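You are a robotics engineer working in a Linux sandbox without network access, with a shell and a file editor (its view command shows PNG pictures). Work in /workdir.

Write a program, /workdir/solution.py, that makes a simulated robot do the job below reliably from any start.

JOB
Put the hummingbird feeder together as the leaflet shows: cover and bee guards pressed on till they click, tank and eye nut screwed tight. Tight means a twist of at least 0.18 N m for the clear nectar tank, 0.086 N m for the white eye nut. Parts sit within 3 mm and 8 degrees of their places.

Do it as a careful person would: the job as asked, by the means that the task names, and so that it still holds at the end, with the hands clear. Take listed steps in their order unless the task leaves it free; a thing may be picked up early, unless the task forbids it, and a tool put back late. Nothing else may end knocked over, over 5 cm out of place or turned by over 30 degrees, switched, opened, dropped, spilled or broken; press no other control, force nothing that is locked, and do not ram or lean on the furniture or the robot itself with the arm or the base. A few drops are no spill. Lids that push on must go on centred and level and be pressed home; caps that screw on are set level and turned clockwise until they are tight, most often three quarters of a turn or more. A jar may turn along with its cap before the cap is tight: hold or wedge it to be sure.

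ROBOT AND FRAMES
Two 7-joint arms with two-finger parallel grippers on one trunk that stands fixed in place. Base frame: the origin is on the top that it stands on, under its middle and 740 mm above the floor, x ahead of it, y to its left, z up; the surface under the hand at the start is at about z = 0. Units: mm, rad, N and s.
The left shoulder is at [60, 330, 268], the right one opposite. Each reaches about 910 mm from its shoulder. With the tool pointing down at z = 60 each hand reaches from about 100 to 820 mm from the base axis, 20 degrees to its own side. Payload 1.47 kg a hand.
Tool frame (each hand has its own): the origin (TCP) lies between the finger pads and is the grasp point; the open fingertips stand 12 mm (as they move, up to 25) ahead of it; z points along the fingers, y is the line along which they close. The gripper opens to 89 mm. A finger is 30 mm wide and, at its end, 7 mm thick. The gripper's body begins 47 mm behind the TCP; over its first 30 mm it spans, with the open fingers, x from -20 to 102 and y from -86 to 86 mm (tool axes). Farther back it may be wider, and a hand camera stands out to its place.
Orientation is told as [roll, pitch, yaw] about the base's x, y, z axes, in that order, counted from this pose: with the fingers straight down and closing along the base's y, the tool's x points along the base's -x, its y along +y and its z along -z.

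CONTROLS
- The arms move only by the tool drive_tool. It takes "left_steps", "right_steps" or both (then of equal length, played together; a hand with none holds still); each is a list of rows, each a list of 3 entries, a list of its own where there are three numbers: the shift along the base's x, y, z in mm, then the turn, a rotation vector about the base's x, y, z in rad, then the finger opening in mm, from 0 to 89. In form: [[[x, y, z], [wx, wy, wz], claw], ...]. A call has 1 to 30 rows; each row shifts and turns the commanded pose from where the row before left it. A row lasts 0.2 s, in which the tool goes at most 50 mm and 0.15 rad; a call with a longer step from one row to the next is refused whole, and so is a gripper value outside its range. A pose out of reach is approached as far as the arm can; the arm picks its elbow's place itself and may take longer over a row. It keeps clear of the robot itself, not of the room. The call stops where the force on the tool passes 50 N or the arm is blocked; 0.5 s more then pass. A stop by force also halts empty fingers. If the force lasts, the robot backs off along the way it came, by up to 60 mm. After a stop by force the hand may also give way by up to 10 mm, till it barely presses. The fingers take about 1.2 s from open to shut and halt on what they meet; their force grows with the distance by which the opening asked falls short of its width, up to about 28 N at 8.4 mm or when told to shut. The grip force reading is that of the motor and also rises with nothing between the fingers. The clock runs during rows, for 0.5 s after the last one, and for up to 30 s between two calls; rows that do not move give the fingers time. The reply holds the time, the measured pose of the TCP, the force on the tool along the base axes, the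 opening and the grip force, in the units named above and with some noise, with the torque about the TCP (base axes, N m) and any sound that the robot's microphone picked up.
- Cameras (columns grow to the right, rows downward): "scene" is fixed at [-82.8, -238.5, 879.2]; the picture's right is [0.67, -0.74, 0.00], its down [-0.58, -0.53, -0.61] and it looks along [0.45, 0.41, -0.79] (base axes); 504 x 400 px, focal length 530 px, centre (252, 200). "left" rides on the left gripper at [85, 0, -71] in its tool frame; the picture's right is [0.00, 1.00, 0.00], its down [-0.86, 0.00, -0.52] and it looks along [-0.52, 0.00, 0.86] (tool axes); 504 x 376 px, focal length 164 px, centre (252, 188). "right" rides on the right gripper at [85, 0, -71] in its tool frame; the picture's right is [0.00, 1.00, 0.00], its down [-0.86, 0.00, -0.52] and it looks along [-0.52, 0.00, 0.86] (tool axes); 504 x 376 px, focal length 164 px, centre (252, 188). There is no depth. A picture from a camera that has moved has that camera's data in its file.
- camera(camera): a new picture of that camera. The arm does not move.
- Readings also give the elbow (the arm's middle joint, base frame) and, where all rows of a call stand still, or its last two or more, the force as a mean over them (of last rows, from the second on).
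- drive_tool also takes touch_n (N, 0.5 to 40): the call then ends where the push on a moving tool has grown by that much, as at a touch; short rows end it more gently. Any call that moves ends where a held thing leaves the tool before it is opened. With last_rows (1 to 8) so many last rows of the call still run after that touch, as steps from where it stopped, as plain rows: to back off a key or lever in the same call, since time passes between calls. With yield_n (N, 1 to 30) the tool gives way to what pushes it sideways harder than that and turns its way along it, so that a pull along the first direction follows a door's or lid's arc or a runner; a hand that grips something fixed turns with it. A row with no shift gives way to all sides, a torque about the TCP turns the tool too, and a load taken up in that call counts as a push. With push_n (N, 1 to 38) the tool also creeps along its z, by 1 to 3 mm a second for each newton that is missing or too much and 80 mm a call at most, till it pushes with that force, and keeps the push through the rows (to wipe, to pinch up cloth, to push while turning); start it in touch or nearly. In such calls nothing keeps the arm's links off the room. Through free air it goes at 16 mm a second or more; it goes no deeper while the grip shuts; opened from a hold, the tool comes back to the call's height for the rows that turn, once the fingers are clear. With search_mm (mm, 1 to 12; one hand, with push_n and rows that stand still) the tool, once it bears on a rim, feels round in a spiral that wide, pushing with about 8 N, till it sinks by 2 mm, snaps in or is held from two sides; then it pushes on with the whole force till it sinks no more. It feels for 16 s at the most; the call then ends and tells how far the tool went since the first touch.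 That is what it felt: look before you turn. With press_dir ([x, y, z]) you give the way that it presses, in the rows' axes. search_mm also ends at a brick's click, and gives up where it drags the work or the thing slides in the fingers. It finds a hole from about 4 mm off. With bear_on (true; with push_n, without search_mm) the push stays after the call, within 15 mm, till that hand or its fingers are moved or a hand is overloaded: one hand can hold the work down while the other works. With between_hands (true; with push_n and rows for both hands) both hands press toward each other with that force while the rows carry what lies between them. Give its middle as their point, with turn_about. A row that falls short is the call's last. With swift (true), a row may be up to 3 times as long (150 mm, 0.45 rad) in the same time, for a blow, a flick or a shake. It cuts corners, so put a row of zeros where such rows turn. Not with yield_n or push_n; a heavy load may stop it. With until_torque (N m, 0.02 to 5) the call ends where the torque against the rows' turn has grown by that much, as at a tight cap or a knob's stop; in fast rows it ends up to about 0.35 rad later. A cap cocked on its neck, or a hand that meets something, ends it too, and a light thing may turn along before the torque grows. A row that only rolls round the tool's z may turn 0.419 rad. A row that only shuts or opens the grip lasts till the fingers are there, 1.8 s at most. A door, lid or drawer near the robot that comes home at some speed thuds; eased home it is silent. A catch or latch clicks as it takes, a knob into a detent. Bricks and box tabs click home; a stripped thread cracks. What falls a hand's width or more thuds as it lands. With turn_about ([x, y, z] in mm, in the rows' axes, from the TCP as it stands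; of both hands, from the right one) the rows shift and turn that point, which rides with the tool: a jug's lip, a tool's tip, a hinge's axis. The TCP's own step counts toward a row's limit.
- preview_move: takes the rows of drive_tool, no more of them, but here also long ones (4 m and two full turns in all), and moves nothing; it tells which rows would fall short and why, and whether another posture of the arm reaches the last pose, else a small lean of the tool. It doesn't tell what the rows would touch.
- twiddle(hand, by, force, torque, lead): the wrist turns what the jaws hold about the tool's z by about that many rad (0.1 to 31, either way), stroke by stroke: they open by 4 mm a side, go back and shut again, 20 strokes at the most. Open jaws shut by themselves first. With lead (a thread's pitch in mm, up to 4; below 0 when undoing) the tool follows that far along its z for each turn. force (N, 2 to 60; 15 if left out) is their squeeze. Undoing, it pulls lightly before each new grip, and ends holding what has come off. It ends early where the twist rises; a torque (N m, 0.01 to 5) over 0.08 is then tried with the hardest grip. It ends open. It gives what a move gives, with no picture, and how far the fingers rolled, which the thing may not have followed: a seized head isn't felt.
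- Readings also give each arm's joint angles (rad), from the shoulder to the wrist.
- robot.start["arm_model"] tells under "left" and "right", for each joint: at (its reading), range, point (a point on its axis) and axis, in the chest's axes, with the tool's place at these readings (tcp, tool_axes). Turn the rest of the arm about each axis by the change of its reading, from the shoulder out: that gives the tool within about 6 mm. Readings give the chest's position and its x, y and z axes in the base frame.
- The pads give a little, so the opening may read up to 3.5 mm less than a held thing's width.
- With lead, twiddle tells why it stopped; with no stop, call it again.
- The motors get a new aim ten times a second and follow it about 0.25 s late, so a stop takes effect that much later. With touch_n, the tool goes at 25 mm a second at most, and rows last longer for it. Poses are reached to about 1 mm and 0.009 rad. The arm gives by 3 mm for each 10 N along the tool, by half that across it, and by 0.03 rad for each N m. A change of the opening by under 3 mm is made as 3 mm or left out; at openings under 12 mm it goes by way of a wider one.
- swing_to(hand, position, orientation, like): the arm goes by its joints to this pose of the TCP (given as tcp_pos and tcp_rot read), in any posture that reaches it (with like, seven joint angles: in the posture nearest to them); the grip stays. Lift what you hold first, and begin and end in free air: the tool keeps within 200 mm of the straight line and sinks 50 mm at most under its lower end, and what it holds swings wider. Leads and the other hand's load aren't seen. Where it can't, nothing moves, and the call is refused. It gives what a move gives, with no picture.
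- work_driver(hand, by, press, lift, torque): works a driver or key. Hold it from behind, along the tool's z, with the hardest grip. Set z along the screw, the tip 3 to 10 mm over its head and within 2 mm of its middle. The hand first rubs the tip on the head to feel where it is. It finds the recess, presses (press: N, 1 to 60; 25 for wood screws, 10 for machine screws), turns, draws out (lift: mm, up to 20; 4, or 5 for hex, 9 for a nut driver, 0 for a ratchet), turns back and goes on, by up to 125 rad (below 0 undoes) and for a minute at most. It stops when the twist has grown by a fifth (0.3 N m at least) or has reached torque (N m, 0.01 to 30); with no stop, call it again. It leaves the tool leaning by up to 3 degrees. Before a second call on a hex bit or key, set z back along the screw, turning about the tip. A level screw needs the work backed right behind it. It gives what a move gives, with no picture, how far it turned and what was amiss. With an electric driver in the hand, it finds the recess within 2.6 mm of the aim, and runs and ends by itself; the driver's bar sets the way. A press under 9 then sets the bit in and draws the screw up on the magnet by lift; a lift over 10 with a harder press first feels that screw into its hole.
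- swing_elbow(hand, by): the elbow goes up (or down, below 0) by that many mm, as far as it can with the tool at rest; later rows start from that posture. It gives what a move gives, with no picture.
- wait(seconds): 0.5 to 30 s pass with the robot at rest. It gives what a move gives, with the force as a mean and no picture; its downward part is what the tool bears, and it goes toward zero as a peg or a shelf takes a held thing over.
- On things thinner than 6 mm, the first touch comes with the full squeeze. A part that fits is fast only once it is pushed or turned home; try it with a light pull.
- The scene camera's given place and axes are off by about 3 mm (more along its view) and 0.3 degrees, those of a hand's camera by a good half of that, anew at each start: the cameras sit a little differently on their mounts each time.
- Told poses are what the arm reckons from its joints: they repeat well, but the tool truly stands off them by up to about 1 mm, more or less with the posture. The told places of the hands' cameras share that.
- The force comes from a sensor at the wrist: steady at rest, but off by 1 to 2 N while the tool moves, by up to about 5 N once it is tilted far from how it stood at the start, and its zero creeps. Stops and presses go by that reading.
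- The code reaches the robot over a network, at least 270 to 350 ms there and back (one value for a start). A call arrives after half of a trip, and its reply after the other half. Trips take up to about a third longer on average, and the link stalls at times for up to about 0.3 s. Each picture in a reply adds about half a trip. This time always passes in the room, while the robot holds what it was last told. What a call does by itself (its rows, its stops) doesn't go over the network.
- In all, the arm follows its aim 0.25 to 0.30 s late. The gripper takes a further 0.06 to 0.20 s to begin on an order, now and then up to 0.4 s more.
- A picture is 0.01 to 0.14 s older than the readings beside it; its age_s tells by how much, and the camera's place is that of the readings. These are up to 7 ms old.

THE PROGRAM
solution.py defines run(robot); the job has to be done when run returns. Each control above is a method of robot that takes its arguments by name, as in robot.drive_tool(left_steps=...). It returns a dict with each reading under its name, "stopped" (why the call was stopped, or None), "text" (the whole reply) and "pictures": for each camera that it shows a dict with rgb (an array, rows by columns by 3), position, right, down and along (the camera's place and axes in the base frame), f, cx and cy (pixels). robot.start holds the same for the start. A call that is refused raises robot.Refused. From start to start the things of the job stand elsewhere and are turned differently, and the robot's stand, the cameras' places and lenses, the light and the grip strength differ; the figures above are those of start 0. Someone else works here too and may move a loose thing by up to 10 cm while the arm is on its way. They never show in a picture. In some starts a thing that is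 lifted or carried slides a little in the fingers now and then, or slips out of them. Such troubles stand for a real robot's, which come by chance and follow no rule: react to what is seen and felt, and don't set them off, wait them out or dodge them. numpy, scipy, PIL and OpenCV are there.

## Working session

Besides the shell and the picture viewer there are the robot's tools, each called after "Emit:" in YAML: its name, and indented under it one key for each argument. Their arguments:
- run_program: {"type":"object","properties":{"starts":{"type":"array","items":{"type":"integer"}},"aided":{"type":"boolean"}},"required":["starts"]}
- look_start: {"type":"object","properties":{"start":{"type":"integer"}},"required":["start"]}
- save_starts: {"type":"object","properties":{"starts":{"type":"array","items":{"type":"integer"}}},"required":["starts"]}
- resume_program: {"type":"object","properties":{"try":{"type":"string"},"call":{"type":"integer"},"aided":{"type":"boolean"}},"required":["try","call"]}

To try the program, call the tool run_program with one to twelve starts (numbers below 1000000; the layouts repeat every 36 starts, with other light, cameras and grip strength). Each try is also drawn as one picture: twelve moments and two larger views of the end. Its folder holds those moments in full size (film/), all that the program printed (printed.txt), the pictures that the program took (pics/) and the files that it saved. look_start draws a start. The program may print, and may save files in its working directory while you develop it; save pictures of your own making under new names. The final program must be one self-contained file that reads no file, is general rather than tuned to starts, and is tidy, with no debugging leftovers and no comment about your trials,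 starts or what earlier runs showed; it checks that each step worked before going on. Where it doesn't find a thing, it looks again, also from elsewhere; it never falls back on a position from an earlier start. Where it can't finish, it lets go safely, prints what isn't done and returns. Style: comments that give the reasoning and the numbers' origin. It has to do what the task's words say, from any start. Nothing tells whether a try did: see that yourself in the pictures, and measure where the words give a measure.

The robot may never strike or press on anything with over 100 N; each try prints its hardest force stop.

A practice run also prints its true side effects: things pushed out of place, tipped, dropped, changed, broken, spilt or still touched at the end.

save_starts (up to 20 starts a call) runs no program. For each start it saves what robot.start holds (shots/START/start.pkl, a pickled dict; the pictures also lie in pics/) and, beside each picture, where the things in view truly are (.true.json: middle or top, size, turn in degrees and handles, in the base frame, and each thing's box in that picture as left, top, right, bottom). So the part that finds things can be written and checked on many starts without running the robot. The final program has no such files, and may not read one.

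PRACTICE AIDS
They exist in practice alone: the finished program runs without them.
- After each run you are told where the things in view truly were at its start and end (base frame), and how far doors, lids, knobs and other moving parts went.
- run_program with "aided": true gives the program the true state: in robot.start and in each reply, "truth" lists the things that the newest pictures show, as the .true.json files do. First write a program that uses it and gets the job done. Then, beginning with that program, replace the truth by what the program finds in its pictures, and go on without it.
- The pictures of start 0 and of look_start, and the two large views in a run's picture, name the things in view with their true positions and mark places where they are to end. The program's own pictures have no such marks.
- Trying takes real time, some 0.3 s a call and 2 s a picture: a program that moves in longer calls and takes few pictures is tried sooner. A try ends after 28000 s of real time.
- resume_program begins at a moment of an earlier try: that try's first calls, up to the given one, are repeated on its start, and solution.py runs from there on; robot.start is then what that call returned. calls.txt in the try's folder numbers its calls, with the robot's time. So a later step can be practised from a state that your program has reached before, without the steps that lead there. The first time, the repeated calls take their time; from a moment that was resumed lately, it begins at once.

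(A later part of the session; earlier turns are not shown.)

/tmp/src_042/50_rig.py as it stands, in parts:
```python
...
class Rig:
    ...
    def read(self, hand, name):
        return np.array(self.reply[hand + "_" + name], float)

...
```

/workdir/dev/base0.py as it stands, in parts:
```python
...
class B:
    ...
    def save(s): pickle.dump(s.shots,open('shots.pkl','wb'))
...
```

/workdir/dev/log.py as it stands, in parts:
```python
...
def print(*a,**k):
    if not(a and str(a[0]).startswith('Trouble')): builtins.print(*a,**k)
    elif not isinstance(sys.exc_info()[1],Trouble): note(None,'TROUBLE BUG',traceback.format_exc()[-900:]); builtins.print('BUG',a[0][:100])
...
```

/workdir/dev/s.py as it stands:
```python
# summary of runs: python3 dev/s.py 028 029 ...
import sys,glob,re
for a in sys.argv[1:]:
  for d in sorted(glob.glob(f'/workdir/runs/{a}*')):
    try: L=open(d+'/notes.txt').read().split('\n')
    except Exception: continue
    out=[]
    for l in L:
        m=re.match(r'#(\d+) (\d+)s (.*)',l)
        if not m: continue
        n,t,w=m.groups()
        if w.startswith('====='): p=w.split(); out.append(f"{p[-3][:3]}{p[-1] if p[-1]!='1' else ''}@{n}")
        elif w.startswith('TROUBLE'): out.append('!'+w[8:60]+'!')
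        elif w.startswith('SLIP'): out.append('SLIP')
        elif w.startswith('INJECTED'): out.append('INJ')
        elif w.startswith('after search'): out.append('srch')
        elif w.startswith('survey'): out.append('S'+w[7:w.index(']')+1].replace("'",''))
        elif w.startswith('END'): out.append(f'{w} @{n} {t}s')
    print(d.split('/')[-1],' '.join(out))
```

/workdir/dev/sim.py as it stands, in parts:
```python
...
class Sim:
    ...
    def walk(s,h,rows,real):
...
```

Emit:
run_program:
  starts: [39,41,42,43,46,47]

```text
start 39: the program ran to its end; ended at 1758 s after 1009 calls; force stops 0; side effects: none; picture: runs/042_start39/film.png
truly, at the start (base frame, mm): feeder basin middle [427.0, -126.0, 12.0], turned 81.0 degrees; green perch middle [281.0, -44.0, 8.0], turned -175.0 degrees; white feeder flower middle [457.0, -237.0, 6.0], turned 92.0 degrees; green perch middle [410.0, -458.0, 8.0], turned -145.0 degrees; white feeder flower middle [464.0, -298.0, 6.0], turned 167.0 degrees; green perch middle [380.0, -524.0, 8.0], turned 23.0 degrees; white feeder flower middle [265.0, -113.0, 6.0], turned 10.0 degrees; white feeder flower middle [103.0, -185.0, 6.0], turned 75.0 degrees; red rain hat middle [462.0, 166.0, 15.0], turned -20.0 degrees; green ant moat middle [170.0, 284.0, 11.0], turned -76.0 degrees; feeder cover middle [206.0, 122.0, 16.0], turned -26.0 degrees; yellow bee guard middle [353.0, -368.0, 8.0], turned 161.0 degrees; yellow bee guard middle [454.0, 53.0, 8.0], turned 86.0 degrees; yellow bee guard middle [547.0, -270.0, 8.0], turned 123.0 degrees; yellow bee guard middle [418.0, -294.0, 8.0], turned -10.0 degrees; clear nectar tank middle [459.0, 419.0, 27.0], turned -111.0 degrees
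truly, at the end (base frame, mm): feeder basin middle [445.0, -128.0, 12.0], turned 13.0 degrees; green perch middle [535.0, -140.0, 29.0], turned -8.0 degrees; white feeder flower middle [401.0, -121.0, 34.0], turned 28.0 degrees; green perch middle [433.0, -217.0, 29.0], turned -98.0 degrees; white feeder flower middle [440.0, -172.0, 34.0], turned 46.0 degrees; green perch middle [356.0, -115.0, 29.0], turned 172.0 degrees; white feeder flower middle [491.0, -136.0, 34.0], turned -80.0 degrees; green perch middle [458.0, -39.0, 29.0], turned 82.0 degrees; white feeder flower middle [452.0, -84.0, 34.0], turned -60.0 degrees; red rain hat middle [445.0, -127.0, 151.0], turned -73.0 degrees; green ant moat middle [445.0, -128.0, 177.0], turned -53.0 degrees; feeder cover middle [445.0, -128.0, 32.0], turned 172.0 degrees; clear nectar tank middle [445.0, -128.0, 114.0], turned -126.0 degrees; white eye nut middle [445.0, -128.0, 209.0], turned -48.0 degrees
END []

start 41: the program ran to its end; ended at 1478 s after 857 calls; force stops 0; side effects: none; picture: runs/042_start41/film.png
truly, at the start (base frame, mm): feeder basin middle [372.0, 220.0, 12.0], turned 176.0 degrees; green perch middle [340.0, 31.0, 8.0], turned 41.0 degrees; white feeder flower middle [573.0, -141.0, 6.0], turned 134.0 degrees; green perch middle [424.0, 115.0, 8.0], turned 151.0 degrees; white feeder flower middle [468.0, -69.0, 6.0], turned 91.0 degrees; green perch middle [199.0, 114.0, 8.0], turned 85.0 degrees; white feeder flower middle [101.0, 42.0, 6.0], turned -109.0 degrees; green perch middle [361.0, 126.0, 8.0], turned 102.0 degrees; white feeder flower middle [509.0, 264.0, 6.0], turned 88.0 degrees; red rain hat middle [472.0, 488.0, 15.0], turned 11.0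 degrees; feeder cover middle [299.0, 466.0, 16.0], turned -88.0 degrees; yellow bee guard middle [430.0, -7.0, 8.0], turned 98.0 degrees; yellow bee guard middle [498.0, 66.0, 8.0], turned 80.0 degrees; yellow bee guard middle [263.0, -190.0, 8.0], turned 68.0 degrees; yellow bee guard middle [88.0, -67.0, 8.0], turned 25.0 degrees; clear nectar tank middle [167.0, 602.0, 27.0], turned -90.0 degrees
truly, at the end (base frame, mm): feeder basin middle [376.0, 223.0, 12.0], turned 95.0 degrees; green perch middle [352.0, 136.0, 29.0], turned -106.0 degrees; white feeder flower middle [334.0, 236.0, 34.0], turned 20.0 degrees; green perch middle [290.0, 247.0, 29.0], turned 164.0 degrees; green perch middle [401.0, 309.0, 29.0], turned 74.0 degrees; white feeder flower middle [420.0, 210.0, 34.0], turned -160.0 degrees; green perch middle [463.0, 198.0, 29.0], turned -16.0 degrees; red rain hat middle [377.0, 223.0, 151.0], turned -73.0 degrees; green ant moat middle [376.0, 223.0, 177.0], turned 60.0 degrees; feeder cover middle [376.0, 223.0, 32.0], turned 164.0 degrees; clear nectar tank middle [376.0, 223.0, 114.0], turned -147.0 degrees; white eye nut middle [376.0, 223.0, 209.0], turned 147.0 degrees; drying block middle [440.0, 625.0, 11.0], turned -90.0 degrees; honey biscuit box middle [315.0, -875.0, 20.0], turned 0.0 degrees; guava sweet box middle [180.0, -875.0, 17.0], turned 0.0 degrees
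END []

start 42: the program ran to its end; ended at 1973 s after 1094 calls; force stops 0; side effects: none; picture: runs/042_start42/film.png
truly, at the start (base frame, mm): feeder basin middle [344.0, -151.0, 12.0], turned -99.0 degrees; green perch middle [370.0, -316.0, 8.0], turned 95.0 degrees; white feeder flower middle [346.0, -482.0, 6.0], turned 179.0 degrees; green perch middle [480.0, -267.0, 8.0], turned -111.0 degrees; white feeder flower middle [195.0, -82.0, 6.0], turned -70.0 degrees; green perch middle [208.0, -97.0, 8.0], turned 25.0 degrees; white feeder flower middle [137.0, -392.0, 6.0], turned 27.0 degrees; green perch middle [512.0, -383.0, 8.0], turned 42.0 degrees; white feeder flower middle [417.0, -499.0, 6.0], turned -150.0 degrees; red rain hat middle [522.0, 86.0, 15.0], turned -69.0 degrees; green ant moat middle [366.0, 207.0, 11.0], turned 89.0 degrees; feeder cover middle [306.0, 60.0, 16.0], turned -86.0 degrees; yellow bee guard middle [307.0, -267.0, 8.0], turned 122.0 degrees; yellow bee guard middle [217.0, -178.0, 8.0], turned -83.0 degrees; yellow bee guard middle [379.0, -261.0, 8.0], turned 1.0 degrees; yellow bee guard middle [584.0, -521.0, 8.0], turned 124.0 degrees
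truly, at the end (base frame, mm): feeder basin middle [346.0, -146.0, 12.0], turned -149.0 degrees; green perch middle [339.0, -236.0, 29.0], turned -95.0 degrees; white feeder flower middle [342.0, -191.0, 34.0], turned 122.0 degrees; green perch middle [353.0, -57.0, 29.0], turned 85.0 degrees; white feeder flower middle [299.0, -143.0, 34.0], turned 175.0 degrees; green perch middle [436.0, -154.0, 29.0], turned -5.0 degrees; white feeder flower middle [393.0, -150.0, 34.0], turned -2.0 degrees; green perch middle [256.0, -139.0, 29.0], turned 175.0 degrees; red rain hat middle [347.0, -146.0, 151.0], turned -118.0 degrees; green ant moat middle [346.0, -146.0, 177.0], turned 54.0 degrees; feeder cover middle [346.0, -146.0, 32.0], turned 175.0 degrees; yellow bee guard middle [392.0, -150.0, 47.0], turned 133.0 degrees; yellow bee guard middle [300.0, -143.0, 47.0], turned -39.0 degrees; yellow bee guard middle [343.0, -192.0, 47.0], turned 56.0 degrees; clear nectar tank middle [346.0, -146.0, 114.0], turned 120.0 degrees; white eye nut middle [346.0, -146.0, 209.0], turned 156.0 degrees
END []

start 43: the program ran to its end; ended at 1669 s after 963 calls; force stops 0; side effects: none; picture: runs/042_start43/film.png
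truly, at the start (base frame, mm): feeder basin middle [456.0, -62.0, 12.0], turned 121.0 degrees; green perch middle [206.0, -88.0, 8.0], turned -10.0 degrees; white feeder flower middle [330.0, -402.0, 6.0], turned 44.0 degrees; green perch middle [541.0, -402.0, 8.0], turned -34.0 degrees; white feeder flower middle [550.0, -490.0, 6.0], turned 114.0 degrees; green perch middle [412.0, -344.0, 8.0], turned 14.0 degrees; white feeder flower middle [467.0, -214.0, 6.0], turned 88.0 degrees; green perch middle [379.0, -293.0, 8.0], turned -106.0 degrees; white feeder flower middle [413.0, -446.0, 6.0], turned -164.0 degrees; red rain hat middle [471.0, 236.0, 15.0], turned -101.0 degrees; green ant moat middle [252.0, 479.0, 11.0], turned 66.0 degrees; feeder cover middle [248.0, 231.0, 16.0], turned 106.0 degrees; yellow bee guard middle [392.0, 105.0, 8.0], turned -159.0 degrees; yellow bee guard middle [314.0, 3.0, 8.0], turned -173.0 degrees; yellow bee guard middle [156.0, -274.0, 8.0], turned 176.0 degrees; yellow bee guard middle [260.0, -110.0, 8.0], turned 64.0 degrees
truly, at the end (base frame, mm): feeder basin middle [460.0, -67.0, 12.0], turned 58.0 degrees; green perch middle [383.0, -114.0, 29.0], turned -149.0 degrees; white feeder flower middle [421.0, -89.0, 34.0], turned 68.0 degrees; green perch middle [413.0, 10.0, 29.0], turned 121.0 degrees; white feeder flower middle [498.0, -42.0, 34.0], turned 176.0 degrees; green perch middle [507.0, -143.0, 29.0], turned -59.0 degrees; white feeder flower middle [485.0, -105.0, 34.0], turned 14.0 degrees; green perch middle [537.0, -20.0, 29.0], turned 31.0 degrees; white feeder flower middle [436.0, -27.0, 34.0], turned 120.0 degrees; red rain hat middle [460.0, -67.0, 151.0], turned -147.0 degrees; green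 ant moat middle [459.0, -67.0, 177.0], turned -23.0 degrees; feeder cover middle [460.0, -67.0, 32.0], turned 31.0 degrees; yellow bee guard middle [436.0, -27.0, 47.0], turned 112.0 degrees; yellow bee guard middle [484.0, -106.0, 47.0], turned 82.0 degrees; yellow bee guard middle [420.0, -91.0, 47.0], turned 171.0 degrees; yellow bee guard middle [499.0, -43.0, 47.0], turned 17.0 degrees
END []

start 46: the program ran to its end; ended at 1678 s after 935 calls; force stops 0; side effects: none; picture: runs/042_start46/film.png
truly, at the start (base frame, mm): feeder basin middle [556.0, 48.0, 12.0], turned -11.0 degrees; green perch middle [210.0, -85.0, 8.0], turned -40.0 degrees; white feeder flower middle [682.0, 103.0, 6.0], turned -108.0 degrees; green perch middle [448.0, -80.0, 8.0], turned 58.0 degrees; white feeder flower middle [406.0, -180.0, 6.0], turned 102.0 degrees; green perch middle [224.0, 163.0, 8.0], turned -58.0 degrees; white feeder flower middle [334.0, -49.0, 6.0], turned -159.0 degrees; green perch middle [405.0, 40.0, 13.0], turned 13.0 degrees; white feeder flower middle [532.0, -106.0, 6.0], turned -134.0 degrees; red rain hat middle [846.0, -161.0, 15.0], turned 162.0 degrees; green ant moat middle [865.0, 306.0, 11.0], turned -7.0 degrees; feeder cover middle [815.0, 45.0, 16.0], turned 180.0 degrees; yellow bee guard middle [473.0, -182.0, 8.0], turned 126.0 degrees; yellow bee guard middle [451.0, 223.0, 8.0], turned -36.0 degrees; yellow bee guard middle [425.0, -25.0, 8.0], turned -127.0 degrees; yellow bee guard middle [364.0, 291.0, 8.0], turned -42.0 degrees
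truly, at the end (base frame, mm): feeder basin middle [567.0, 45.0, 12.0], turned -38.0 degrees; green perch middle [571.0, 135.0, 29.0], turned 88.0 degrees; white feeder flower middle [568.0, 91.0, 34.0], turned 159.0 degrees; green perch middle [563.0, -45.0, 29.0], turned -92.0 degrees; white feeder flower middle [614.0, 44.0, 34.0], turned 70.0 degrees; green perch middle [477.0, 49.0, 29.0], turned 178.0 degrees; white feeder flower middle [520.0, 46.0, 34.0], turned -111.0 degrees; green perch middle [657.0, 41.0, 29.0], turned -2.0 degrees; white feeder flower middle [564.0, -1.0, 34.0], turned -166.0 degrees; red rain hat middle [567.0, 45.0, 151.0], turned 172.0 degrees; green ant moat middle [567.0, 45.0, 177.0], turned -54.0 degrees; feeder cover middle [567.0, 45.0, 32.0], turned 88.0 degrees; yellow bee guard middle [613.0, 43.0, 47.0], turned 137.0 degrees; yellow bee guard middle [569.0, 91.0, 47.0], turned -99.0 degrees; yellow bee guard middle [565.0, -1.0, 47.0], turned -162.0 degrees; yellow bee guard middle [521.0, 47.0, 47.0], turned -41.0 degrees
END []

start 47: the program ran to its end; ended at 1701 s after 990 calls; force stops 0; side effects: none; picture: runs/042_start47/film.png
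truly, at the start (base frame, mm): feeder basin middle [340.0, 78.0, 12.0], turned 8.0 degrees; green perch middle [444.0, 22.0, 8.0], turned 160.0 degrees; white feeder flower middle [292.0, -29.0, 6.0], turned -79.0 degrees; green perch middle [402.0, -275.0, 8.0], turned 157.0 degrees; white feeder flower middle [221.0, 116.0, 6.0], turned -138.0 degrees; green perch middle [383.0, -109.0, 8.0], turned -34.0 degrees; white feeder flower middle [355.0, -423.0, 6.0], turned -78.0 degrees; red rain hat middle [626.0, 281.0, 15.0], turned -3.0 degrees; green ant moat middle [224.0, 498.0, 11.0], turned -110.0 degrees; feeder cover middle [303.0, 258.0, 16.0], turned -96.0 degrees; yellow bee guard middle [508.0, 133.0, 8.0], turned -85.0 degrees; yellow bee guard middle [464.0, 124.0, 8.0], turned -90.0 degrees; yellow bee guard middle [337.0, -209.0, 8.0], turned 133.0 degrees; yellow bee guard middle [542.0, -348.0, 8.0], turned 33.0 degrees; clear nectar tank middle [342.0, 440.0, 27.0], turned -65.0 degrees; white eye nut middle [151.0, 172.0, 9.0], turned -22.0 degrees
truly, at the end (base frame, mm): feeder basin middle [347.0, 80.0, 12.0], turned -26.0 degrees; green perch middle [435.0, 59.0, 29.0], turned -13.0 degrees; white feeder flower middle [391.0, 69.0, 34.0], turned -158.0 degrees; green perch middle [259.0, 101.0, 29.0], turned 167.0 degrees; white feeder flower middle [335.0, 35.0, 34.0], turned -174.0 degrees; green perch middle [327.0, -8.0, 29.0], turned -103.0 degrees; white feeder flower middle [302.0, 90.0, 34.0], turned -121.0 degrees; green perch middle [368.0, 168.0, 29.0], turned 77.0 degrees; white feeder flower middle [358.0, 125.0, 34.0], turned 5.0 degrees; red rain hat middle [347.0, 80.0, 151.0], turned -61.0 degrees; green ant moat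 middle [347.0, 80.0, 177.0], turned 147.0 degrees; feeder cover middle [347.0, 80.0, 32.0], turned -103.0 degrees; yellow bee guard middle [302.0, 90.0, 47.0], turned -127.0 degrees; yellow bee guard middle [392.0, 69.0, 47.0], turned -109.0 degrees; yellow bee guard middle [357.0, 125.0, 47.0], turned 174.0 degrees; yellow bee guard middle [336.0, 35.0, 47.0], turned 86.0 degrees
END []
```

```bash
cd /workdir; python3 dev/s.py 042 | fold -w 230; for d in runs/042_*; do echo $d; grep "seated eye nut\|seated tank" $d/notes.txt | cut -c1-120; grep -B1 "feeder rain hat\|feeder covered\|feeder tank" $d/notes.txt | grep tighten | cut -c1-100; done
```

```text
042_start39 S[] cov@43 per@106 per@139 per@169 per@203 flo@234 flo@269 !the grip on the flower failed! flo2@282 flo@318 flo@349 gua@400 gua@438 gua@478 gua@524 tan@558 SLIP tan2@623 SLIP tan3@661 hat@727 moa@761 nut@796 END [] @10
09 2406s
042_start41 S[] cov@44 SLIP per@125 per@150 per@185 per@216 flo@248 flo@278 flo@308 flo@338 gua@367 gua@410 gua@444 gua@478 tan@514 tan2@546 hat@605 moa@638 nut@667 nut2@702 END [] @857 1946s
042_start42 S[] cov@43 per@92 per@133 per@175 per@214 flo@245 flo@272 flo2@316 flo3@340 flo@379 flo@407 gua@440 gua@478 gua@520 gua@568 tan@603 tan2@641 hat@706 moa@743 nut@771 nut2@794 nut3@821 !the eye nut has slipped out! nut4@
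852 nut5@885 nut6@912 nut7@948 END [] @1094 2452s
042_start43 S[] cov@46 per@98 per@130 per@157 per@194 flo@227 flo@258 flo@289 flo@316 gua@346 gua@399 gua@431 gua@477 gua2@504 tan@549 tan2@589 hat@650 !the grip on the rain hat failed! hat2@662 moa@702 nut@754 nut2@805 nut3@845 E
ND [] @963 2009s
042_start46 S[] cov@37 per@95 per2@122 per@158 per@188 per@215 flo@248 flo@277 flo@304 flo@333 gua@365 gua@399 gua@436 gua@464 tan@504 tan2@566 tan3@600 SLIP tan4@634 hat@700 moa@753 nut@788 nut2@814 END [] @935 2059s
042_start47 S[] cov@44 per@92 per@126 !the perch has slipped out! per2@153 per@211 SLIP per@246 flo@283 flo@312 flo@341 flo2@376 flo@405 gua@436 gua@479 gua@512 gua@562 tan@593 SLIP tan2@622 SLIP tan3@670 hat@731 moa@759 nut@790 n
ut2@823 nut3@853 END [] @990 2187s
runs/042_start39
#727 1312s seated tank [-0.74 -0.41 -0.35] 0.44 0.84 0.83
#1007 2402s seated eye nut [ 1.3  -0.89 -0.86] 8.56 0.57 0.28
#718 1301s tighten 0.28 20.52 [ 0.7  0.7 -0.6] [-1.8  0.7 19.8]
#994 2380s tighten 0.13 10.84 [ 0.4  0.  -0.1] [-0.6  1.  10.2]
runs/042_start41
#605 1004s seated tank [-0.78 -0.81  0.37] 0.41 0.81 0.79
#855 1943s seated eye nut [0.41 0.6  2.12] 4.51 0.56 0.27
#597 991s tighten 0.28 20.52 [ 0.6 -0.7 -1. ] [ 1.2 -1.9 22.3]
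#848 1928s tighten 0.13 14.96 [ 0.4 -0.1 -0.2] [ 1.2 -0.4 14.7]
runs/042_start42
#706 1232s seated tank [ 0.44 -0.57  0.1 ] 0.49 0.86 0.84
#1091 2447s seated eye nut [-0.06 -0.56 -1.59] 6.27 0.63 0.33
#698 1222s tighten 0.29 22.68 [-0.2 -0.2 -0.6] [-1.5 -0.5 24. ]
#1083 2432s tighten 0.15 13.93 [-0.1 -0.4 -0.5] [ 1.   0.4 12.9]
runs/042_start43
#650 1109s seated tank [-0.   -1.2   0.15] 0.38 0.79 0.84
#961 2005s seated eye nut [ 0.46 -1.36 -0.42] 14.33 0.60 0.31
#642 1098s tighten 0.29 20.52 [ 0.3 -0.5 -0.4] [ 0.2 -1.7 21.8]
#954 1991s tighten 0.16 10.84 [0.  0.4 0. ] [0.7 0.2 9.9]
runs/042_start46
#700 1239s seated tank [ 0.55  0.24 -1.52] 0.59 0.77 0.75
#933 2055s seated eye nut [-0.2  -1.32 -0.06] 4.98 0.59 0.32
#692 1229s tighten 0.29 22.68 [ 0.5  0.9 -0.8] [-2.2  1.1 22.7]
#926 2040s tighten 0.16 10.84 [-0.2  0.7 -0.3] [ 0.1  0.4 10.7]
runs/042_start47
#731 1225s seated tank [-0.53 -0.38 -0.67] 0.42 0.84 0.83
#988 2183s seated eye nut [ 0.51 -0.69 -0.59] 14.65 0.83 0.34
#723 1214s tighten 0.30 20.52 [ 0.3  0.8 -0.6] [-1.2  2.9 21.6]
#981 2166s tighten 0.13 12.90 [-0.5  0.5 -0.3] [ 0.1  2.2 11.6]
```

```bash
cd /workdir; ls runs/042_start43/pics | tail -4; python3 - <<'E'
from PIL import Image
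import glob
ims=[]
for s in (43,46,47):
    f=sorted(glob.glob(f'runs/042_start{s}/pics/*.png'),key=lambda p:int(p.split('/')[-1].split('_')[0]))[-2]; print(f); ims.append(Image.open(f))
W=Image.new('RGB',(504*3,376))
for i,m in enumerate(ims): W.paste(m,(504*i,0))
W.save('v/a.png')
E
```

```text
920_right.json
920_right.png
922_right.json
922_right.png
runs/042_start43/pics/1021_right.png
runs/042_start46/pics/991_left.png
runs/042_start47/pics/1049_left.png
```

View /workdir/v/a.png

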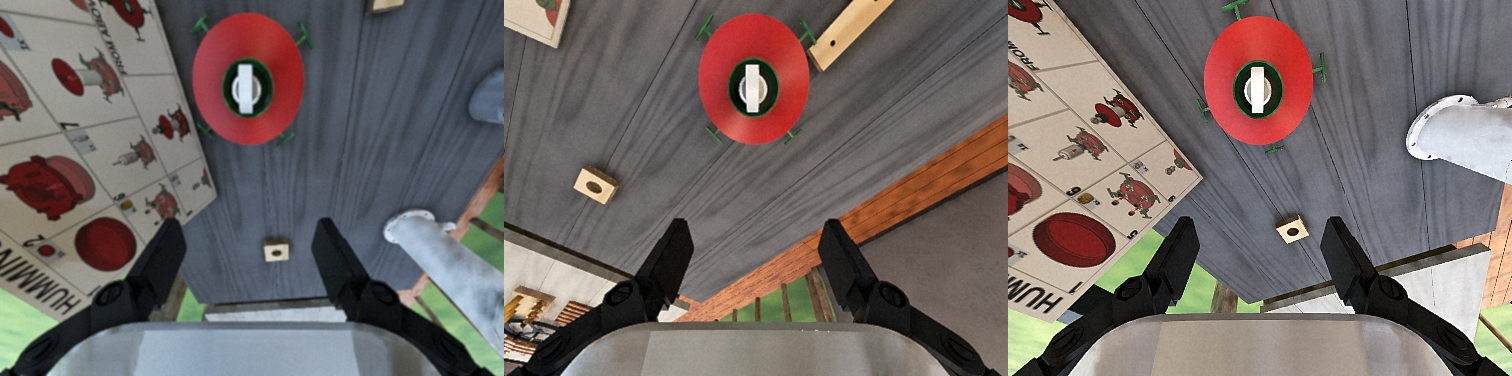

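```bash
cd /workdir
cat > dev/final.py <<'E'
# python3 dev/final.py  -> /workdir/final.py (the tidy program, without the development hooks)
import ast,glob,re
text=open('/workdir/src/00_head.txt').read()+''.join(open(p).read() for p in sorted(glob.glob('/workdir/src/[1-9]*.py')))
tree=ast.parse(text); lines=text.split('\n'); drop=set()
for node in ast.walk(tree):
    if isinstance(node,ast.Expr) and isinstance(node.value,ast.Call) and ast.unparse(node.value.func) in('self.note','self.log'):
        drop|=set(range(node.lineno-1,node.end_lineno))
    elif isinstance(node,ast.FunctionDef) and node.name=='note': drop|=set(range(node.lineno-1,node.end_lineno+1))
    elif isinstance(node,ast.Assign) and ast.unparse(node.targets[0]).endswith(('.marks','self.log')): drop|=set(range(node.lineno-1,node.end_lineno))
out='\n'.join(l for i,l in enumerate(lines) if i not in drop)
compile(out,'final','exec'); open('/workdir/final.py','w').write(out)
print(len(out.split('\n')),'lines;',sum(len(l)>100 for l in out.split('\n')),'too long;',re.findall(r'.*(?:note\(|\.marks|\.log\b).*',out))
E
touch src/00_head.txt; python3 dev/final.py; grep -n "marks\|\.log\b\|def note" -A1 src/*.py | head -30; head -22 src/10_geom.py; awk 'length>100 && !/self.note/ {print FILENAME":"FNR": "$0}' src/[1-9]*.py | sed 's/^src\///; s/_[a-z]*\.py//' | sed -E 's/: +/: /'
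```

```text
2929 lines; 83 too long; ['            r, g, b = cv2.split(np.log(rgb / table))', '            return r - g, g - b, b * max(1.0, 0.55 / math.log(261 / table[2]))', '        self.log += found']
src/40_vision.py:129:            r, g, b = cv2.split(np.log(rgb / table))
src/40_vision.py:130:            return r - g, g - b, b * max(1.0, 0.55 / math.log(261 / table[2]))
src/40_vision.py-131-        return self.kept("tones", make)
--
src/45_scene.py:46:        self.log = []
src/45_scene.py-47-        self.table = None
--
src/45_scene.py:138:        thing.marks = (round(overlap, 2), round(found, 2), len(pictures))
src/45_scene.py-139-        return thing
--
src/45_scene.py:222:            thing.marks = best.marks
src/45_scene.py-223-
--
src/45_scene.py:247:        self.log += found
src/45_scene.py-248-
--
src/75_look.py:47:    def note(self, *words):
src/75_look.py-48-        pass
--
src/75_look.py:176:        marks = [(COVER, LUGS)] + [(t.kind, apply(t.seat, t.kind.fine))
src/75_look.py-177-                                   for t in self.feeder_parts() if t.kind in (PERCH, FLOWER)]
--
src/75_look.py:179:        for kind, points in marks:
src/75_look.py-180-            places = apply(X, points @ about_z(-angles))
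import copy
import itertools
import math
import re

import cv2
import numpy as np
from scipy.spatial import ConvexHull, cKDTree
from scipy.spatial.transform import Rotation

# ======================================================================================
# Geometry. A pose is a 4 x 4 matrix; lengths are in mm and angles in rad.
# ======================================================================================

PI = math.pi
DEG = PI / 180
EX, EY, EZ = np.eye(3)
DOWN = np.diag([-1.0, 1.0, -1.0])       # the tool's axes at roll = pitch = yaw = 0


def norm(v):
    return float(np.linalg.norm(v))
10:158: width = np.linalg.norm(q[:, 1] - q[:, 0], axis=1) + np.linalg.norm(q[:, 2] - q[:, 3], axis=1)
20:120: rectangle(SOCKET_AT - 3.6, SOCKET_AT + 3.6, -3.6, 3.6), 0, DECK + 0.1),
20:123: 4, (0, 0, 11), [UPRIGHT], [((0, 0, 24), level(k * PI / 8), 42.0, 0, 0) for k in range(4)])
20:165: 0, (0, 0, 8), [UPRIGHT, UPTURNED, (0.99, 0, -0.15)], [((0, 0, 18), EY, 46.0, 0, 0), ((0, 0, 6), EY, 43.0, 0, 1.0)],
20:168: [lathe([(3.9, 0), (11.1, 0), (11.1, 14.3), (8.7, 16.3), (0, 16.3), (0, 10), (3.9, 10)], 24),
30:69: return np.array([(x, side * y, z, r) for x, y, z, r in balls for side in (1, -1)[:1 + (y > 0)]], float)
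30:77: # wrist, hand and open fingers. They are fitted to where preview_move says that the robot would meet itself,
30:92: FOOT = Kind("arm's foot", None, [lathe([(0, 0), (66, 0), (66, 33), (83, 33), (83, 105), (0, 105)], 48)],
30:167: u = k[:, None] * e1 + (branch * np.sqrt(np.maximum(1 - k * k, 0)))[:, None] * np.cross(d, e1)
40:146: return ramp(light, 0.22, 0.45) * ramp(np.abs(a), 0.25, 0.15) * ramp(a + b, 0.25, 0.16)
40:291: patch = cv2.getStructuringElement(cv2.MORPH_ELLIPSE, (2 * round(kind.glare / 2 / cell) + 1,) * 2)
40:297: cells = np.round((eye[:2] + (clouds[..., :2] - eye[:2]) * scale - near[:2]) / cell).astype(int)
40:309: total += np.array([cv2.matchTemplate(image, template, cv2.TM_CCORR) for image, template in
45:17: """A square of the table seen from above; each place is taken mostly from the nearest picture."""
45:31: return (sum(sample(image(p), uv) * w for p, uv, w in zip(self.pictures, self.pixels, self.weights))
45:77: picture.cache = {key: image for key, image in picture.cache.items() if key[0] == "open"}
45:93: if len(out) == 3 or (len(out) == 2 and norm(picture.eye - middle) > 1.5 * norm(out[0].eye - middle)):
45:98: and segment_distances(picture.eye, middle, t.middle[None])[0] < t.kind.radius):
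45:164: return max(found, key=lambda t: t.rating + 0.1 * (t.range > CLOSE and kind.lie_of(t.X)[0] == 0),
45:169: where charts at several heights agree. It stands on the table or 5 mm higher, in the block."""
45:176: return self.best_of(TANK, [X], near, 20, views, self.things, (5, 5, 3, 0.02, 0.02, 0.01)) if views else []
45:204: """Measures a known thing again if the pictures are good enough; forgets it if it is gone."""
45:231: seeds = [(patch.mean(0), chart.cell * math.sqrt(len(patch) / PI)) for patch in chart.patches(mask)]
45:232: return [(near, size) for near, size in seeds if least < size < 130 and self.on_table(near, 12)]
45:239: found += [self.identify(kind, near, 6 + size, chart.pictures, self.things) for kind in KINDS
45:245: found = [t for t in found if t is not None and sum(s.kind is t.kind for s in seated) < t.kind.count
45:268: if not sum([self.search(c, chart) for c in ("wood", "red", "white", "green", "yellow")]):
50:40: return np.concatenate([MAST] + [with_cables(arm.balls(self.joints(h)))[(LINK_OF < 5) | (h != hand)]
50:45: return Picture(shot, self.shapes(hand), self.tool(hand), self.opening(hand), self.mounts[hand])
50:58: return [[(np.asarray(by, float) / count).tolist(), [0, 0, 0], self.asked[hand]] for _ in range(count)]
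60:11: TENT = Kind("leaflet", "paper", LEAFLET.solids + [box(150, 215, -210, 210, 0, 262)], 1, (0, 0, 0), [])
60:15: """All that one arm, its hand and its load have to keep clear of. fixed: the rest of the robot."""
60:19: self.things = list(things) + [Thing(FOOT, pose(arm.shoulder * (1, side, 0))) for side in (1, -1)]
60:27: return np.inf if self.leaflet is None else RAILING - apply(inv(self.leaflet), points)[..., 0]
60:38: gap = min(gap, box_distances(boxes[near[:, k]], cloud).min() - 10 * (thing.kind is TENT))
60:55: gaps = [(links[:, 2] - links[:, 3]).min() - 15, (self.behind(links[:, :3]) - links[:, 3]).min(),
60:58: for k in np.nonzero((ball_gaps(links, np.c_[self.middles, self.radii]) < FAR + 15).any(0))[0]:
60:64: shapes = [(T, finger_boxes(opening), 8)] + ([] if load is None else [(T @ inv(load.G), load.kind.box, 0)])
60:66: gaps.append((box_distances(boxes, apply(inv(X), body[:, :3])) - body[:, 3]).min() - more)
60:310: """With which hand and grasp a part is taken (tool poses: pick, lifted) and where it is let go."""
60:358: for more, lifted in ((0, shifted(T, LIFT * EZ)), (0.3, backed(T, LIFT / math.cos(lean_of(T))))):
60:441: if least < cost and all(norm(rotvec(inv(B) @ T)) > 0.3 or norm((B - T)[:3, 3]) > 20 for B in barred):
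70:88: if not self.follow_route(hand, arm.pose_at(azimuth, np.clip(radius, 330, 550), HIGH + 90, roll)):
70:94: rig.call("swing_to", hand=hand, position=T[:3, 3].tolist(), like=arm.posture(T).tolist(),
70:95: orientation=Rotation.from_matrix(T[:3, :3] @ DOWN).as_euler("xyz").tolist())
70:113: for azimuth, radius in itertools.product((60, 85, 110, 135, 35, 15, 0, -15), (400, 330, 270)):
70:121: if any(self.follow_route(hand, T) for T in itertools.islice(self.parking_places(hand), 5)):
70:125: """Takes a hand to a pose, where empty fingers get that opening; False if there is no way."""
70:151: router = Router(self.room(hand, now=True), rig.tool(hand), rig.joints(hand), goal, *self.state(hand))
75:37: moved = np.linalg.norm(views[0].project(apply(Y, kind.cloud)) - views[0].project(apply(X, kind.cloud)), axis=1).mean()
75:102: yield from itertools.islice(((U, T) for U in (shifted(T, flat @ (x, y, 0)) for x, y in offsets)
75:106: """Two or more close pictures that show a place of that size; past: things that may hide it."""
75:143: T = pose((near[0], near[1], z), arm.pose_at(heading(near - arm.shoulder), 0, 0, roll)[:3, :3])
75:152: X, found = fit(thing.kind, X, pictures, (5, 5, 0.3, 0.002, 0.002, 0.1), reaches, None, others, mount)
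75:182: scores += sample(picture.share(kind.colour) * usable, picture.project(places)).mean(1)
75:193: Y, found = fit(BOWL, X, pictures, (4, 4, 1, 0.003, 0.003, 0.1), others=loose + seated)
75:224: return bool(views) and fit(PERCH, perch.X, views, spread, (3, 2, 1.5), others=others)[1] < 0.55
80:13: def __init__(self, kind, seats, entry, proud=3.5, lean=25 * DEG, press=0, torque=0.0, pitch=0.0):
80:93: return [Seat(step.kind, X @ S, step.entry, step.lean, step.torque > 0) for S in self.free_seats(step)]
80:107: """How far places lie from the things, and from the room kept round the feeder and the feet."""
80:111: free = np.minimum(free, box_distances(thing.kind.box, apply(inv(thing.X), places))[0])
80:117: """Free places on the table that this hand reaches, as does a hand that reaches the feeder."""
80:119: x, y = (a.ravel() for a in np.meshgrid(np.arange(100, 800, 20.0), np.arange(-800, 800, 20.0)))
80:124: cost = np.maximum(size + 90 - free, 0) + 0.5 * strain + 0.05 * np.linalg.norm(places - feeder, axis=1)
80:150: lies = sorted(range(len(kind.lies)), key=lambda k: (k > 0, k == now, -kind.lies[k] @ kind.lies[0]))
80:154: return [Spot(kind, kind.lies[k], xy) for xy in self.spots(kind, hand, count, thing)]
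80:173: direct = direct or self.plan(thing, lambda _: self.seats(step), [h for h in some if h in hands])
80:194: plans = ((t, looked.get(t) in HANDS and self.plan_for(t, step, [looked[t]]) or self.plan_for(t, step))
80:220: near = [t for kind in PARTS[1:] for t in self.scene.loose(kind) if t is not thing and distance(t) < 130]
80:221: neighbour = step and next((t for t in sorted(near, key=distance) if self.plan_aside(t)), None)
80:225: """The ways to push a part toward open table, best first: hand, tool pose behind it, shift."""
80:232: room.gap(shifted(thing.X, way * k / 5), thing.kind.box) > least for k in range(1, 6)):
80:243: if self.visit(hand, backed(T, 30)) and rig.in_reach(hand, rig.rows(hand, [T, shifted(T, way)])):
80:263: if not self.visit(hand, before) or not rig.in_reach(hand, rig.rows(hand, [plan.pick, plan.lifted])):
80:299: stopped = rig.drive(hand, [shifted(at, (T[2, 3] - below - at[2, 3]) * EZ)], mm=1.5, touch_n=force)
80:328: lies = sorted(kind.lies, key=lambda d: Spot(kind, d, (0, 0)).lean(load.G) - (d is kind.lies[0]))
80:345: if rest is not None and (isinstance(goal, Seat) or self.room(load.hand).gap(rest, kind.box) > 5):
80:360: pictures = self.look(hand, near, mark.kind.radius, height - near[2], like, self.feeder_parts() + [base])
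80:394: """Screws or presses the load home, lets go and checks it; False if it isn't on its thread."""
80:404: if (step.kind is GUARD and not self.clicked()) or (step.torque and self.last_heard() == "pop"):
80:540: if best > step.torque and len(zeros) == 1 and rig.tool(hand)[2, 3] > T[2, 3] + THREAD / 2:
80:577: + rig.rows(hand, up[1:], rad=0.4, start=up[0]) + rig.rows(hand, [again], start=up[-1]))
80:618: X, found = fit(kind, thing.X, pictures, (2, 2, 4, 0.1, 0.1, 0.2), (4, 2, 1.5), others=others)
```

```bash
cd /workdir; cat src/75_look.py
```

```text
# ======================================================================================
# Looking
# ======================================================================================

# Azimuth from the shoulder (degrees, toward the arm's own side), radius and outward lean. The
# upright views cover the table up to the arm's foot, the leaning ones all that it can reach.
SURVEY = ((55, 380, 0), (55, 540, 0.5), (5, 540, 0.5), (5, 380, 0), (-45, 380, 0), (-45, 540, 0.5))
LUGS = COVER.fine[np.linalg.norm(COVER.fine[:, :2], axis=1) > 68]


class Watcher(Mover):
    """Takes the hand cameras to where they see what is needed."""

    def __init__(self, robot):
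        super().__init__(robot)
        self.feeder = None          # the covered basin, once the cover is on
        self.calibrated = set()
        self.tries = 0              # since the last part was fitted; each looks from another side

    def picture(self, hand):
        picture = self.rig.picture(hand)
        picture.table = self.scene.table
        load = self.state(hand)[1]
        if load is not None:
            picture.own.append((load.kind.mesh, picture.tool @ inv(load.G)))
        return picture

    def follow_load(self, pictures):
        """Sees whether the part has slid or pivoted between the pads, and follows it if so."""
        load, kind = self.load, self.load.kind
        views, X = [p.in_hand() for p in pictures[-2:]], inv(load.G)
        stays = fit(kind, X, views, (0.3, 0.3, 0.5, 0.01, 0.01, 0.01), (1.5,))[1]
        Y, found = fit(kind, X, views, (2, 0.3, 5, 0.01, 0.15, 0.02), (8, 5, 3, 2, 1.5))
        # Along the line of sight the fit is unsure, so only what moves in the picture counts.
        moved = np.linalg.norm(views[0].project(apply(Y, kind.cloud)) - views[0].project(apply(X, kind.cloud)), axis=1).mean()
        self.note("held", kind.name, apply(Y, kind.middle) - apply(X, kind.middle),
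                  rotvec(Y @ inv(X)) / DEG, "moved", moved, "found", stays, found)
        load.astray = max(stays, found) < 0.3       # a held part shows half its outline or more
        if moved > 3 and found > max(0.5, stays + 0.2):
            self.note("SLIP")
            load.G, load.slid = inv(Y), True
            for picture in pictures:
                picture.own[1] = (kind.mesh, picture.tool @ Y)

    def note(self, *words):
        pass

    def find_leaflet(self):
        rig, shots = self.rig, self.rig.robot.start["pictures"]
        pictures = [rig.picture(hand, shots[hand]) for hand in HANDS]
        self.scene.leaflet = find_leaflet(pictures + [Picture(shots["scene"], rig.shapes())])

    def survey(self, turn=0.0):
        """Looks the whole table over with both hands, then closer wherever a patch is in doubt."""
        scene, pictures = self.scene, []
        for hand in HANDS:
            arm = self.rig.arms[hand]
            for azimuth, radius, lean in SURVEY:
                for z, less in itertools.product((300, HIGH), (0, 70, 140)):
                    T = arm.pose_at(arm.side * azimuth * DEG + turn, radius - less, z, 0, 0, -lean)
                    if self.can_look_from(self.room(hand), hand, T):
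                        if self.visit(hand, T, 89.0):
                            pictures.append(self.picture(hand))
                        break
        if scene.leaflet is None:
            scene.leaflet = find_leaflet(pictures)
        scene.chart_table(pictures)
        scene.update(pictures, TABLE_MIDDLE, 900)
        for colour, near in list(scene.hints):
            if any(kind.colour == colour for kind in scene.missing()):
                self.look_round(near)

    def viewpoints(self, hand, near, clear, like, others):
        """Pairs of tool poses from which the camera sees a place from two sides, the TCP at least
        `clear` away from it. The first is nearly over it. The second has it between the fingers,
        if possible with the tool turned like the pose given."""
        room, arm, load = self.room(hand), self.rig.arms[hand], self.state(hand)[1]
        clouds = [apply(t.X, t.kind.cloud) for t in others if t.middle[2] > near[2] + 15]

        def serves(T):
            eye = apply(T, CAMERA)
            if not (all(segment_distances(eye, near, cloud).min() > 3 for cloud in clouds)
                    and self.can_look_from(room, hand, T)):
                return False
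            balls = np.r_[room.fixed, with_cables(arm.balls(arm.posture(T)))[LINK_OF < 4]]
            return (segment_distances(eye, near, balls[:, :3]) > balls[:, 3] + 5).all()

        leans = [(0, 0)] + [size * level(a * PI / 4)[1::-1] for size in (-0.4, -0.8)
                            for a in (0, 4, 1, -1, 2, -2, 3, -3)]
        turns = [arm.pose_at(heading(near - arm.shoulder), 0, 0, roll, *lean)[:3, :3]
                 for lean in leans for roll in np.roll((0, 1.5, -1.5, 2.6, -2.6), 1 - self.tries)]
        ways = [] if like is None else [(more, like[:3, :3]) for more in (0, 25, 60)]
        for more, R in ways + list(itertools.product((0, 60, 130, 230), turns)):
            T = backed(pose(near, R), clear + more)
            flat = rot(align(R[:, 2], -EZ)) @ R
            offsets = [(-85, 0), (-60, 60), (-60, -60), (0, 75), (0, -75)]
            if load is not None and load.kind.radius > 35:     # a wide load hides what is under it
                T, offsets = shifted(T, flat @ (-95, 0, 0)), [(0, 70), (0, -70)]
            if serves(T):
                yield from itertools.islice(((U, T) for U in (shifted(T, flat @ (x, y, 0)) for x, y in offsets)
                                             if serves(U)), 1)

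    def look(self, hand, near, size, clear, like=None, past=()):
        """Two or more close pictures that show a place of that size; past: things that may hide it."""
        pictures, others = [], [t for t in self.scene.things if t not in past]
        for pair in itertools.islice(self.viewpoints(hand, near, clear, like, others), 6):
            pictures += [self.picture(hand) for T in pair if self.visit(hand, T, 89.0)]
            if len(self.scene.views(near + 0.5 * size * PROBES, pictures, others)) > 1:
                if self.state(hand)[1] is not None:
                    self.follow_load(pictures)
                return pictures
        raise Trouble(f"the {hand} hand can't get a view")

    def look_round(self, near):
        """Brings what is known round a place up to date, with whichever hand gets there."""
        clear = 240 if TANK in self.scene.missing() else 130      # it may stand there, 175 mm tall
        near = near * (1, 1, 0) + 10 * EZ
        past = [t for t in self.scene.things if norm((t.middle - near)[:2]) < t.kind.radius + 15]
        for hand in sorted(HANDS, key=lambda h: abs(norm(near - self.rig.arms[h].shoulder) - 520)):
            try:
                self.scene.update(self.look(hand, near, 20, clear, past=past), near, 220)
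                return
            except Trouble:
                continue

    def inspect(self, hand, thing, like=None):
        """Measures a loose thing from close by; forgets it if it is no longer there."""
        top = apply(thing.X, thing.kind.hull)[:, 2].max()
        clear = max(top - thing.middle[2] + 55, 1.3 * thing.kind.radius)
        pictures = self.look(hand, thing.middle, thing.kind.radius, clear, like, [thing])
        self.scene.update(pictures, thing.middle, 180, thing)

    def calibrate(self, hand, thing):
        """A camera sits up to 3 mm off its told place. That error turns with the hand while the
        basin stays, so pictures from all round it tell the two apart."""
        arm, pictures = self.rig.arms[hand], []
        near = thing.middle
        top = max(apply(t.X, t.kind.hull)[:, 2].max() for t in self.feeder_parts() + [thing])
        for roll, back in ((-2.4, 0), (-1.2, 75), (0, 0), (1.2, 75), (2.4, 0)):
            for z in top + np.array([80, 130, 200]):
                T = pose((near[0], near[1], z), arm.pose_at(heading(near - arm.shoulder), 0, 0, roll)[:3, :3])
                T = T @ pose((-back, 0, 0))
                if self.room(hand).allows(T, 89):
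                    if self.visit(hand, T, 89.0):
                        pictures.append(self.picture(hand))
                    break
        others = [t for t in self.scene.things if t is not thing]
        mount, X = self.rig.mounts[hand], upright(thing.X, COVER_SEAT * (thing.kind is BOWL))
        for reaches in ((8, 6, 4), (3, 2, 1.5)):
            X, found = fit(thing.kind, X, pictures, (5, 5, 0.3, 0.002, 0.002, 0.1), reaches, None, others, mount)
        self.note("mount", hand, mount * (1, 1, 1, 1000, 1000, 1000), found, len(pictures), X)
        if len(pictures) < 3 or found < 0.6:
            mount[:] = 0
            raise Trouble(f"the {hand} camera could not be calibrated")
        self.calibrated.add(hand)

    def feeder_parts(self):
        return [t for t in self.scene.things if t.seat is not None or t is self.feeder]

    def set_feeder(self, X):
        self.feeder.X = X
        for thing in self.scene.things:
            if thing.seat is not None:
                thing.X = X @ thing.seat

    def landmark(self):
        """The part by which the feeder is found: the cover, till the hat hides it."""
        return next((t for t in self.feeder_parts() if t.kind is HAT), self.feeder)

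    def turn_of_feeder(self, X, pictures, loose):
        """The turn from pose X at which its lugs, perches and flowers lie best on their colours.
        Its edges show no more than about 3 degrees of turn."""
        angles = np.arange(-45, 45) * DEG
        marks = [(COVER, LUGS)] + [(t.kind, apply(t.seat, t.kind.fine))
                                   for t in self.feeder_parts() if t.kind in (PERCH, FLOWER)]
        scores = -0.1 * np.abs(angles)       # where nothing shows, it hasn't turned
        for kind, points in marks:
            places = apply(X, points @ about_z(-angles))
            for picture, usable in self.scene.masks(kind, places[45].mean(0), pictures, loose):
                scores += sample(picture.share(kind.colour) * usable, picture.project(places)).mean(1)
        return angles[scores.argmax()]

    def fit_feeder(self, X, pictures):
        """Fits the cover's pose, beginning at X. Gives the share of outline found, and the pose."""
        parts, mark = self.feeder_parts(), self.landmark()
        loose = [t for t in self.scene.things if t not in parts]

        def fitted(X):
            if mark is self.feeder:
                seated = [Thing(t.kind, X @ t.seat) for t in parts if t is not mark]
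                Y, found = fit(BOWL, X, pictures, (4, 4, 1, 0.003, 0.003, 0.1), others=loose + seated)
                return found, upright(Y, COVER_SEAT)
            # What matters under the hat is the stem, which the hat's hub is round.
            Y, found = fit(HAT, X @ mark.seat, pictures, (4, 4, 2, 0.03, 0.03, 0.001), others=loose)
            return found, shifted(X, apply(Y - X @ mark.seat, (0, 0, 30)) * (1, 1, 0))

        found, X = fitted(X)
        turn = self.turn_of_feeder(X, pictures, loose)
        again = fitted(X @ spin(EZ, turn)) if abs(turn) > 1.5 * DEG else (found, X)
        self.note("feeder", mark.kind.name, X, found, "turn", turn / DEG, *again)
        return again if again[0] > found - 0.02 else (found, X)

    def measure_feeder(self, pictures):
        """Finds the feeder again, since pushing drags and turns it. Gives whether it was found."""
        scene, mark = self.scene, self.landmark()
        found, X = self.fit_feeder(self.feeder.X, pictures)
        if found < 0.8:
            loose = [t for t in scene.things if t not in self.feeder_parts()]
            masks = scene.masks(mark.kind, mark.middle, pictures, loose)
            Y = match(mark.kind, [mark.X], mark.middle, 120, masks)[0][1]
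            afar = self.fit_feeder(Y @ inv(mark.X) @ self.feeder.X, pictures)
            found, X = max((found, X), afar, key=lambda pair: pair[0])
        if found > 0.5:
            self.set_feeder(X)
        return found > 0.5

    def is_displaced(self, perch, pictures):
        """A seated perch shows over 0.8 of its outline where it belongs, another under 0.4."""
        others = [t for t in self.scene.things if t is not perch]
        views = self.scene.views(apply(perch.X, PERCH.hull), pictures, others)
        spread = (2, 2, 0.5, 0.02, 0.02, 0.05)
        return bool(views) and fit(PERCH, perch.X, views, spread, (3, 2, 1.5), others=others)[1] < 0.55

    def check_perches(self, hand, pictures):
        """A perch only stands in its socket. One that a closer look, too, shows to have been
        knocked out is to be fitted again."""
        for perch in [t for t in self.feeder_parts() if t.kind is PERCH]:
            if self.is_displaced(perch, pictures):
                self.note("PERCH DOUBT", perch.X)
                closer = self.look(hand, perch.middle, PERCH.radius, 90, past=[perch])
                self.measure_feeder(closer)
                if self.is_displaced(perch, closer):
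                    self.note("PERCH GONE", perch.X)
                    self.scene.things.remove(perch)
                    self.lost = perch.middle
```

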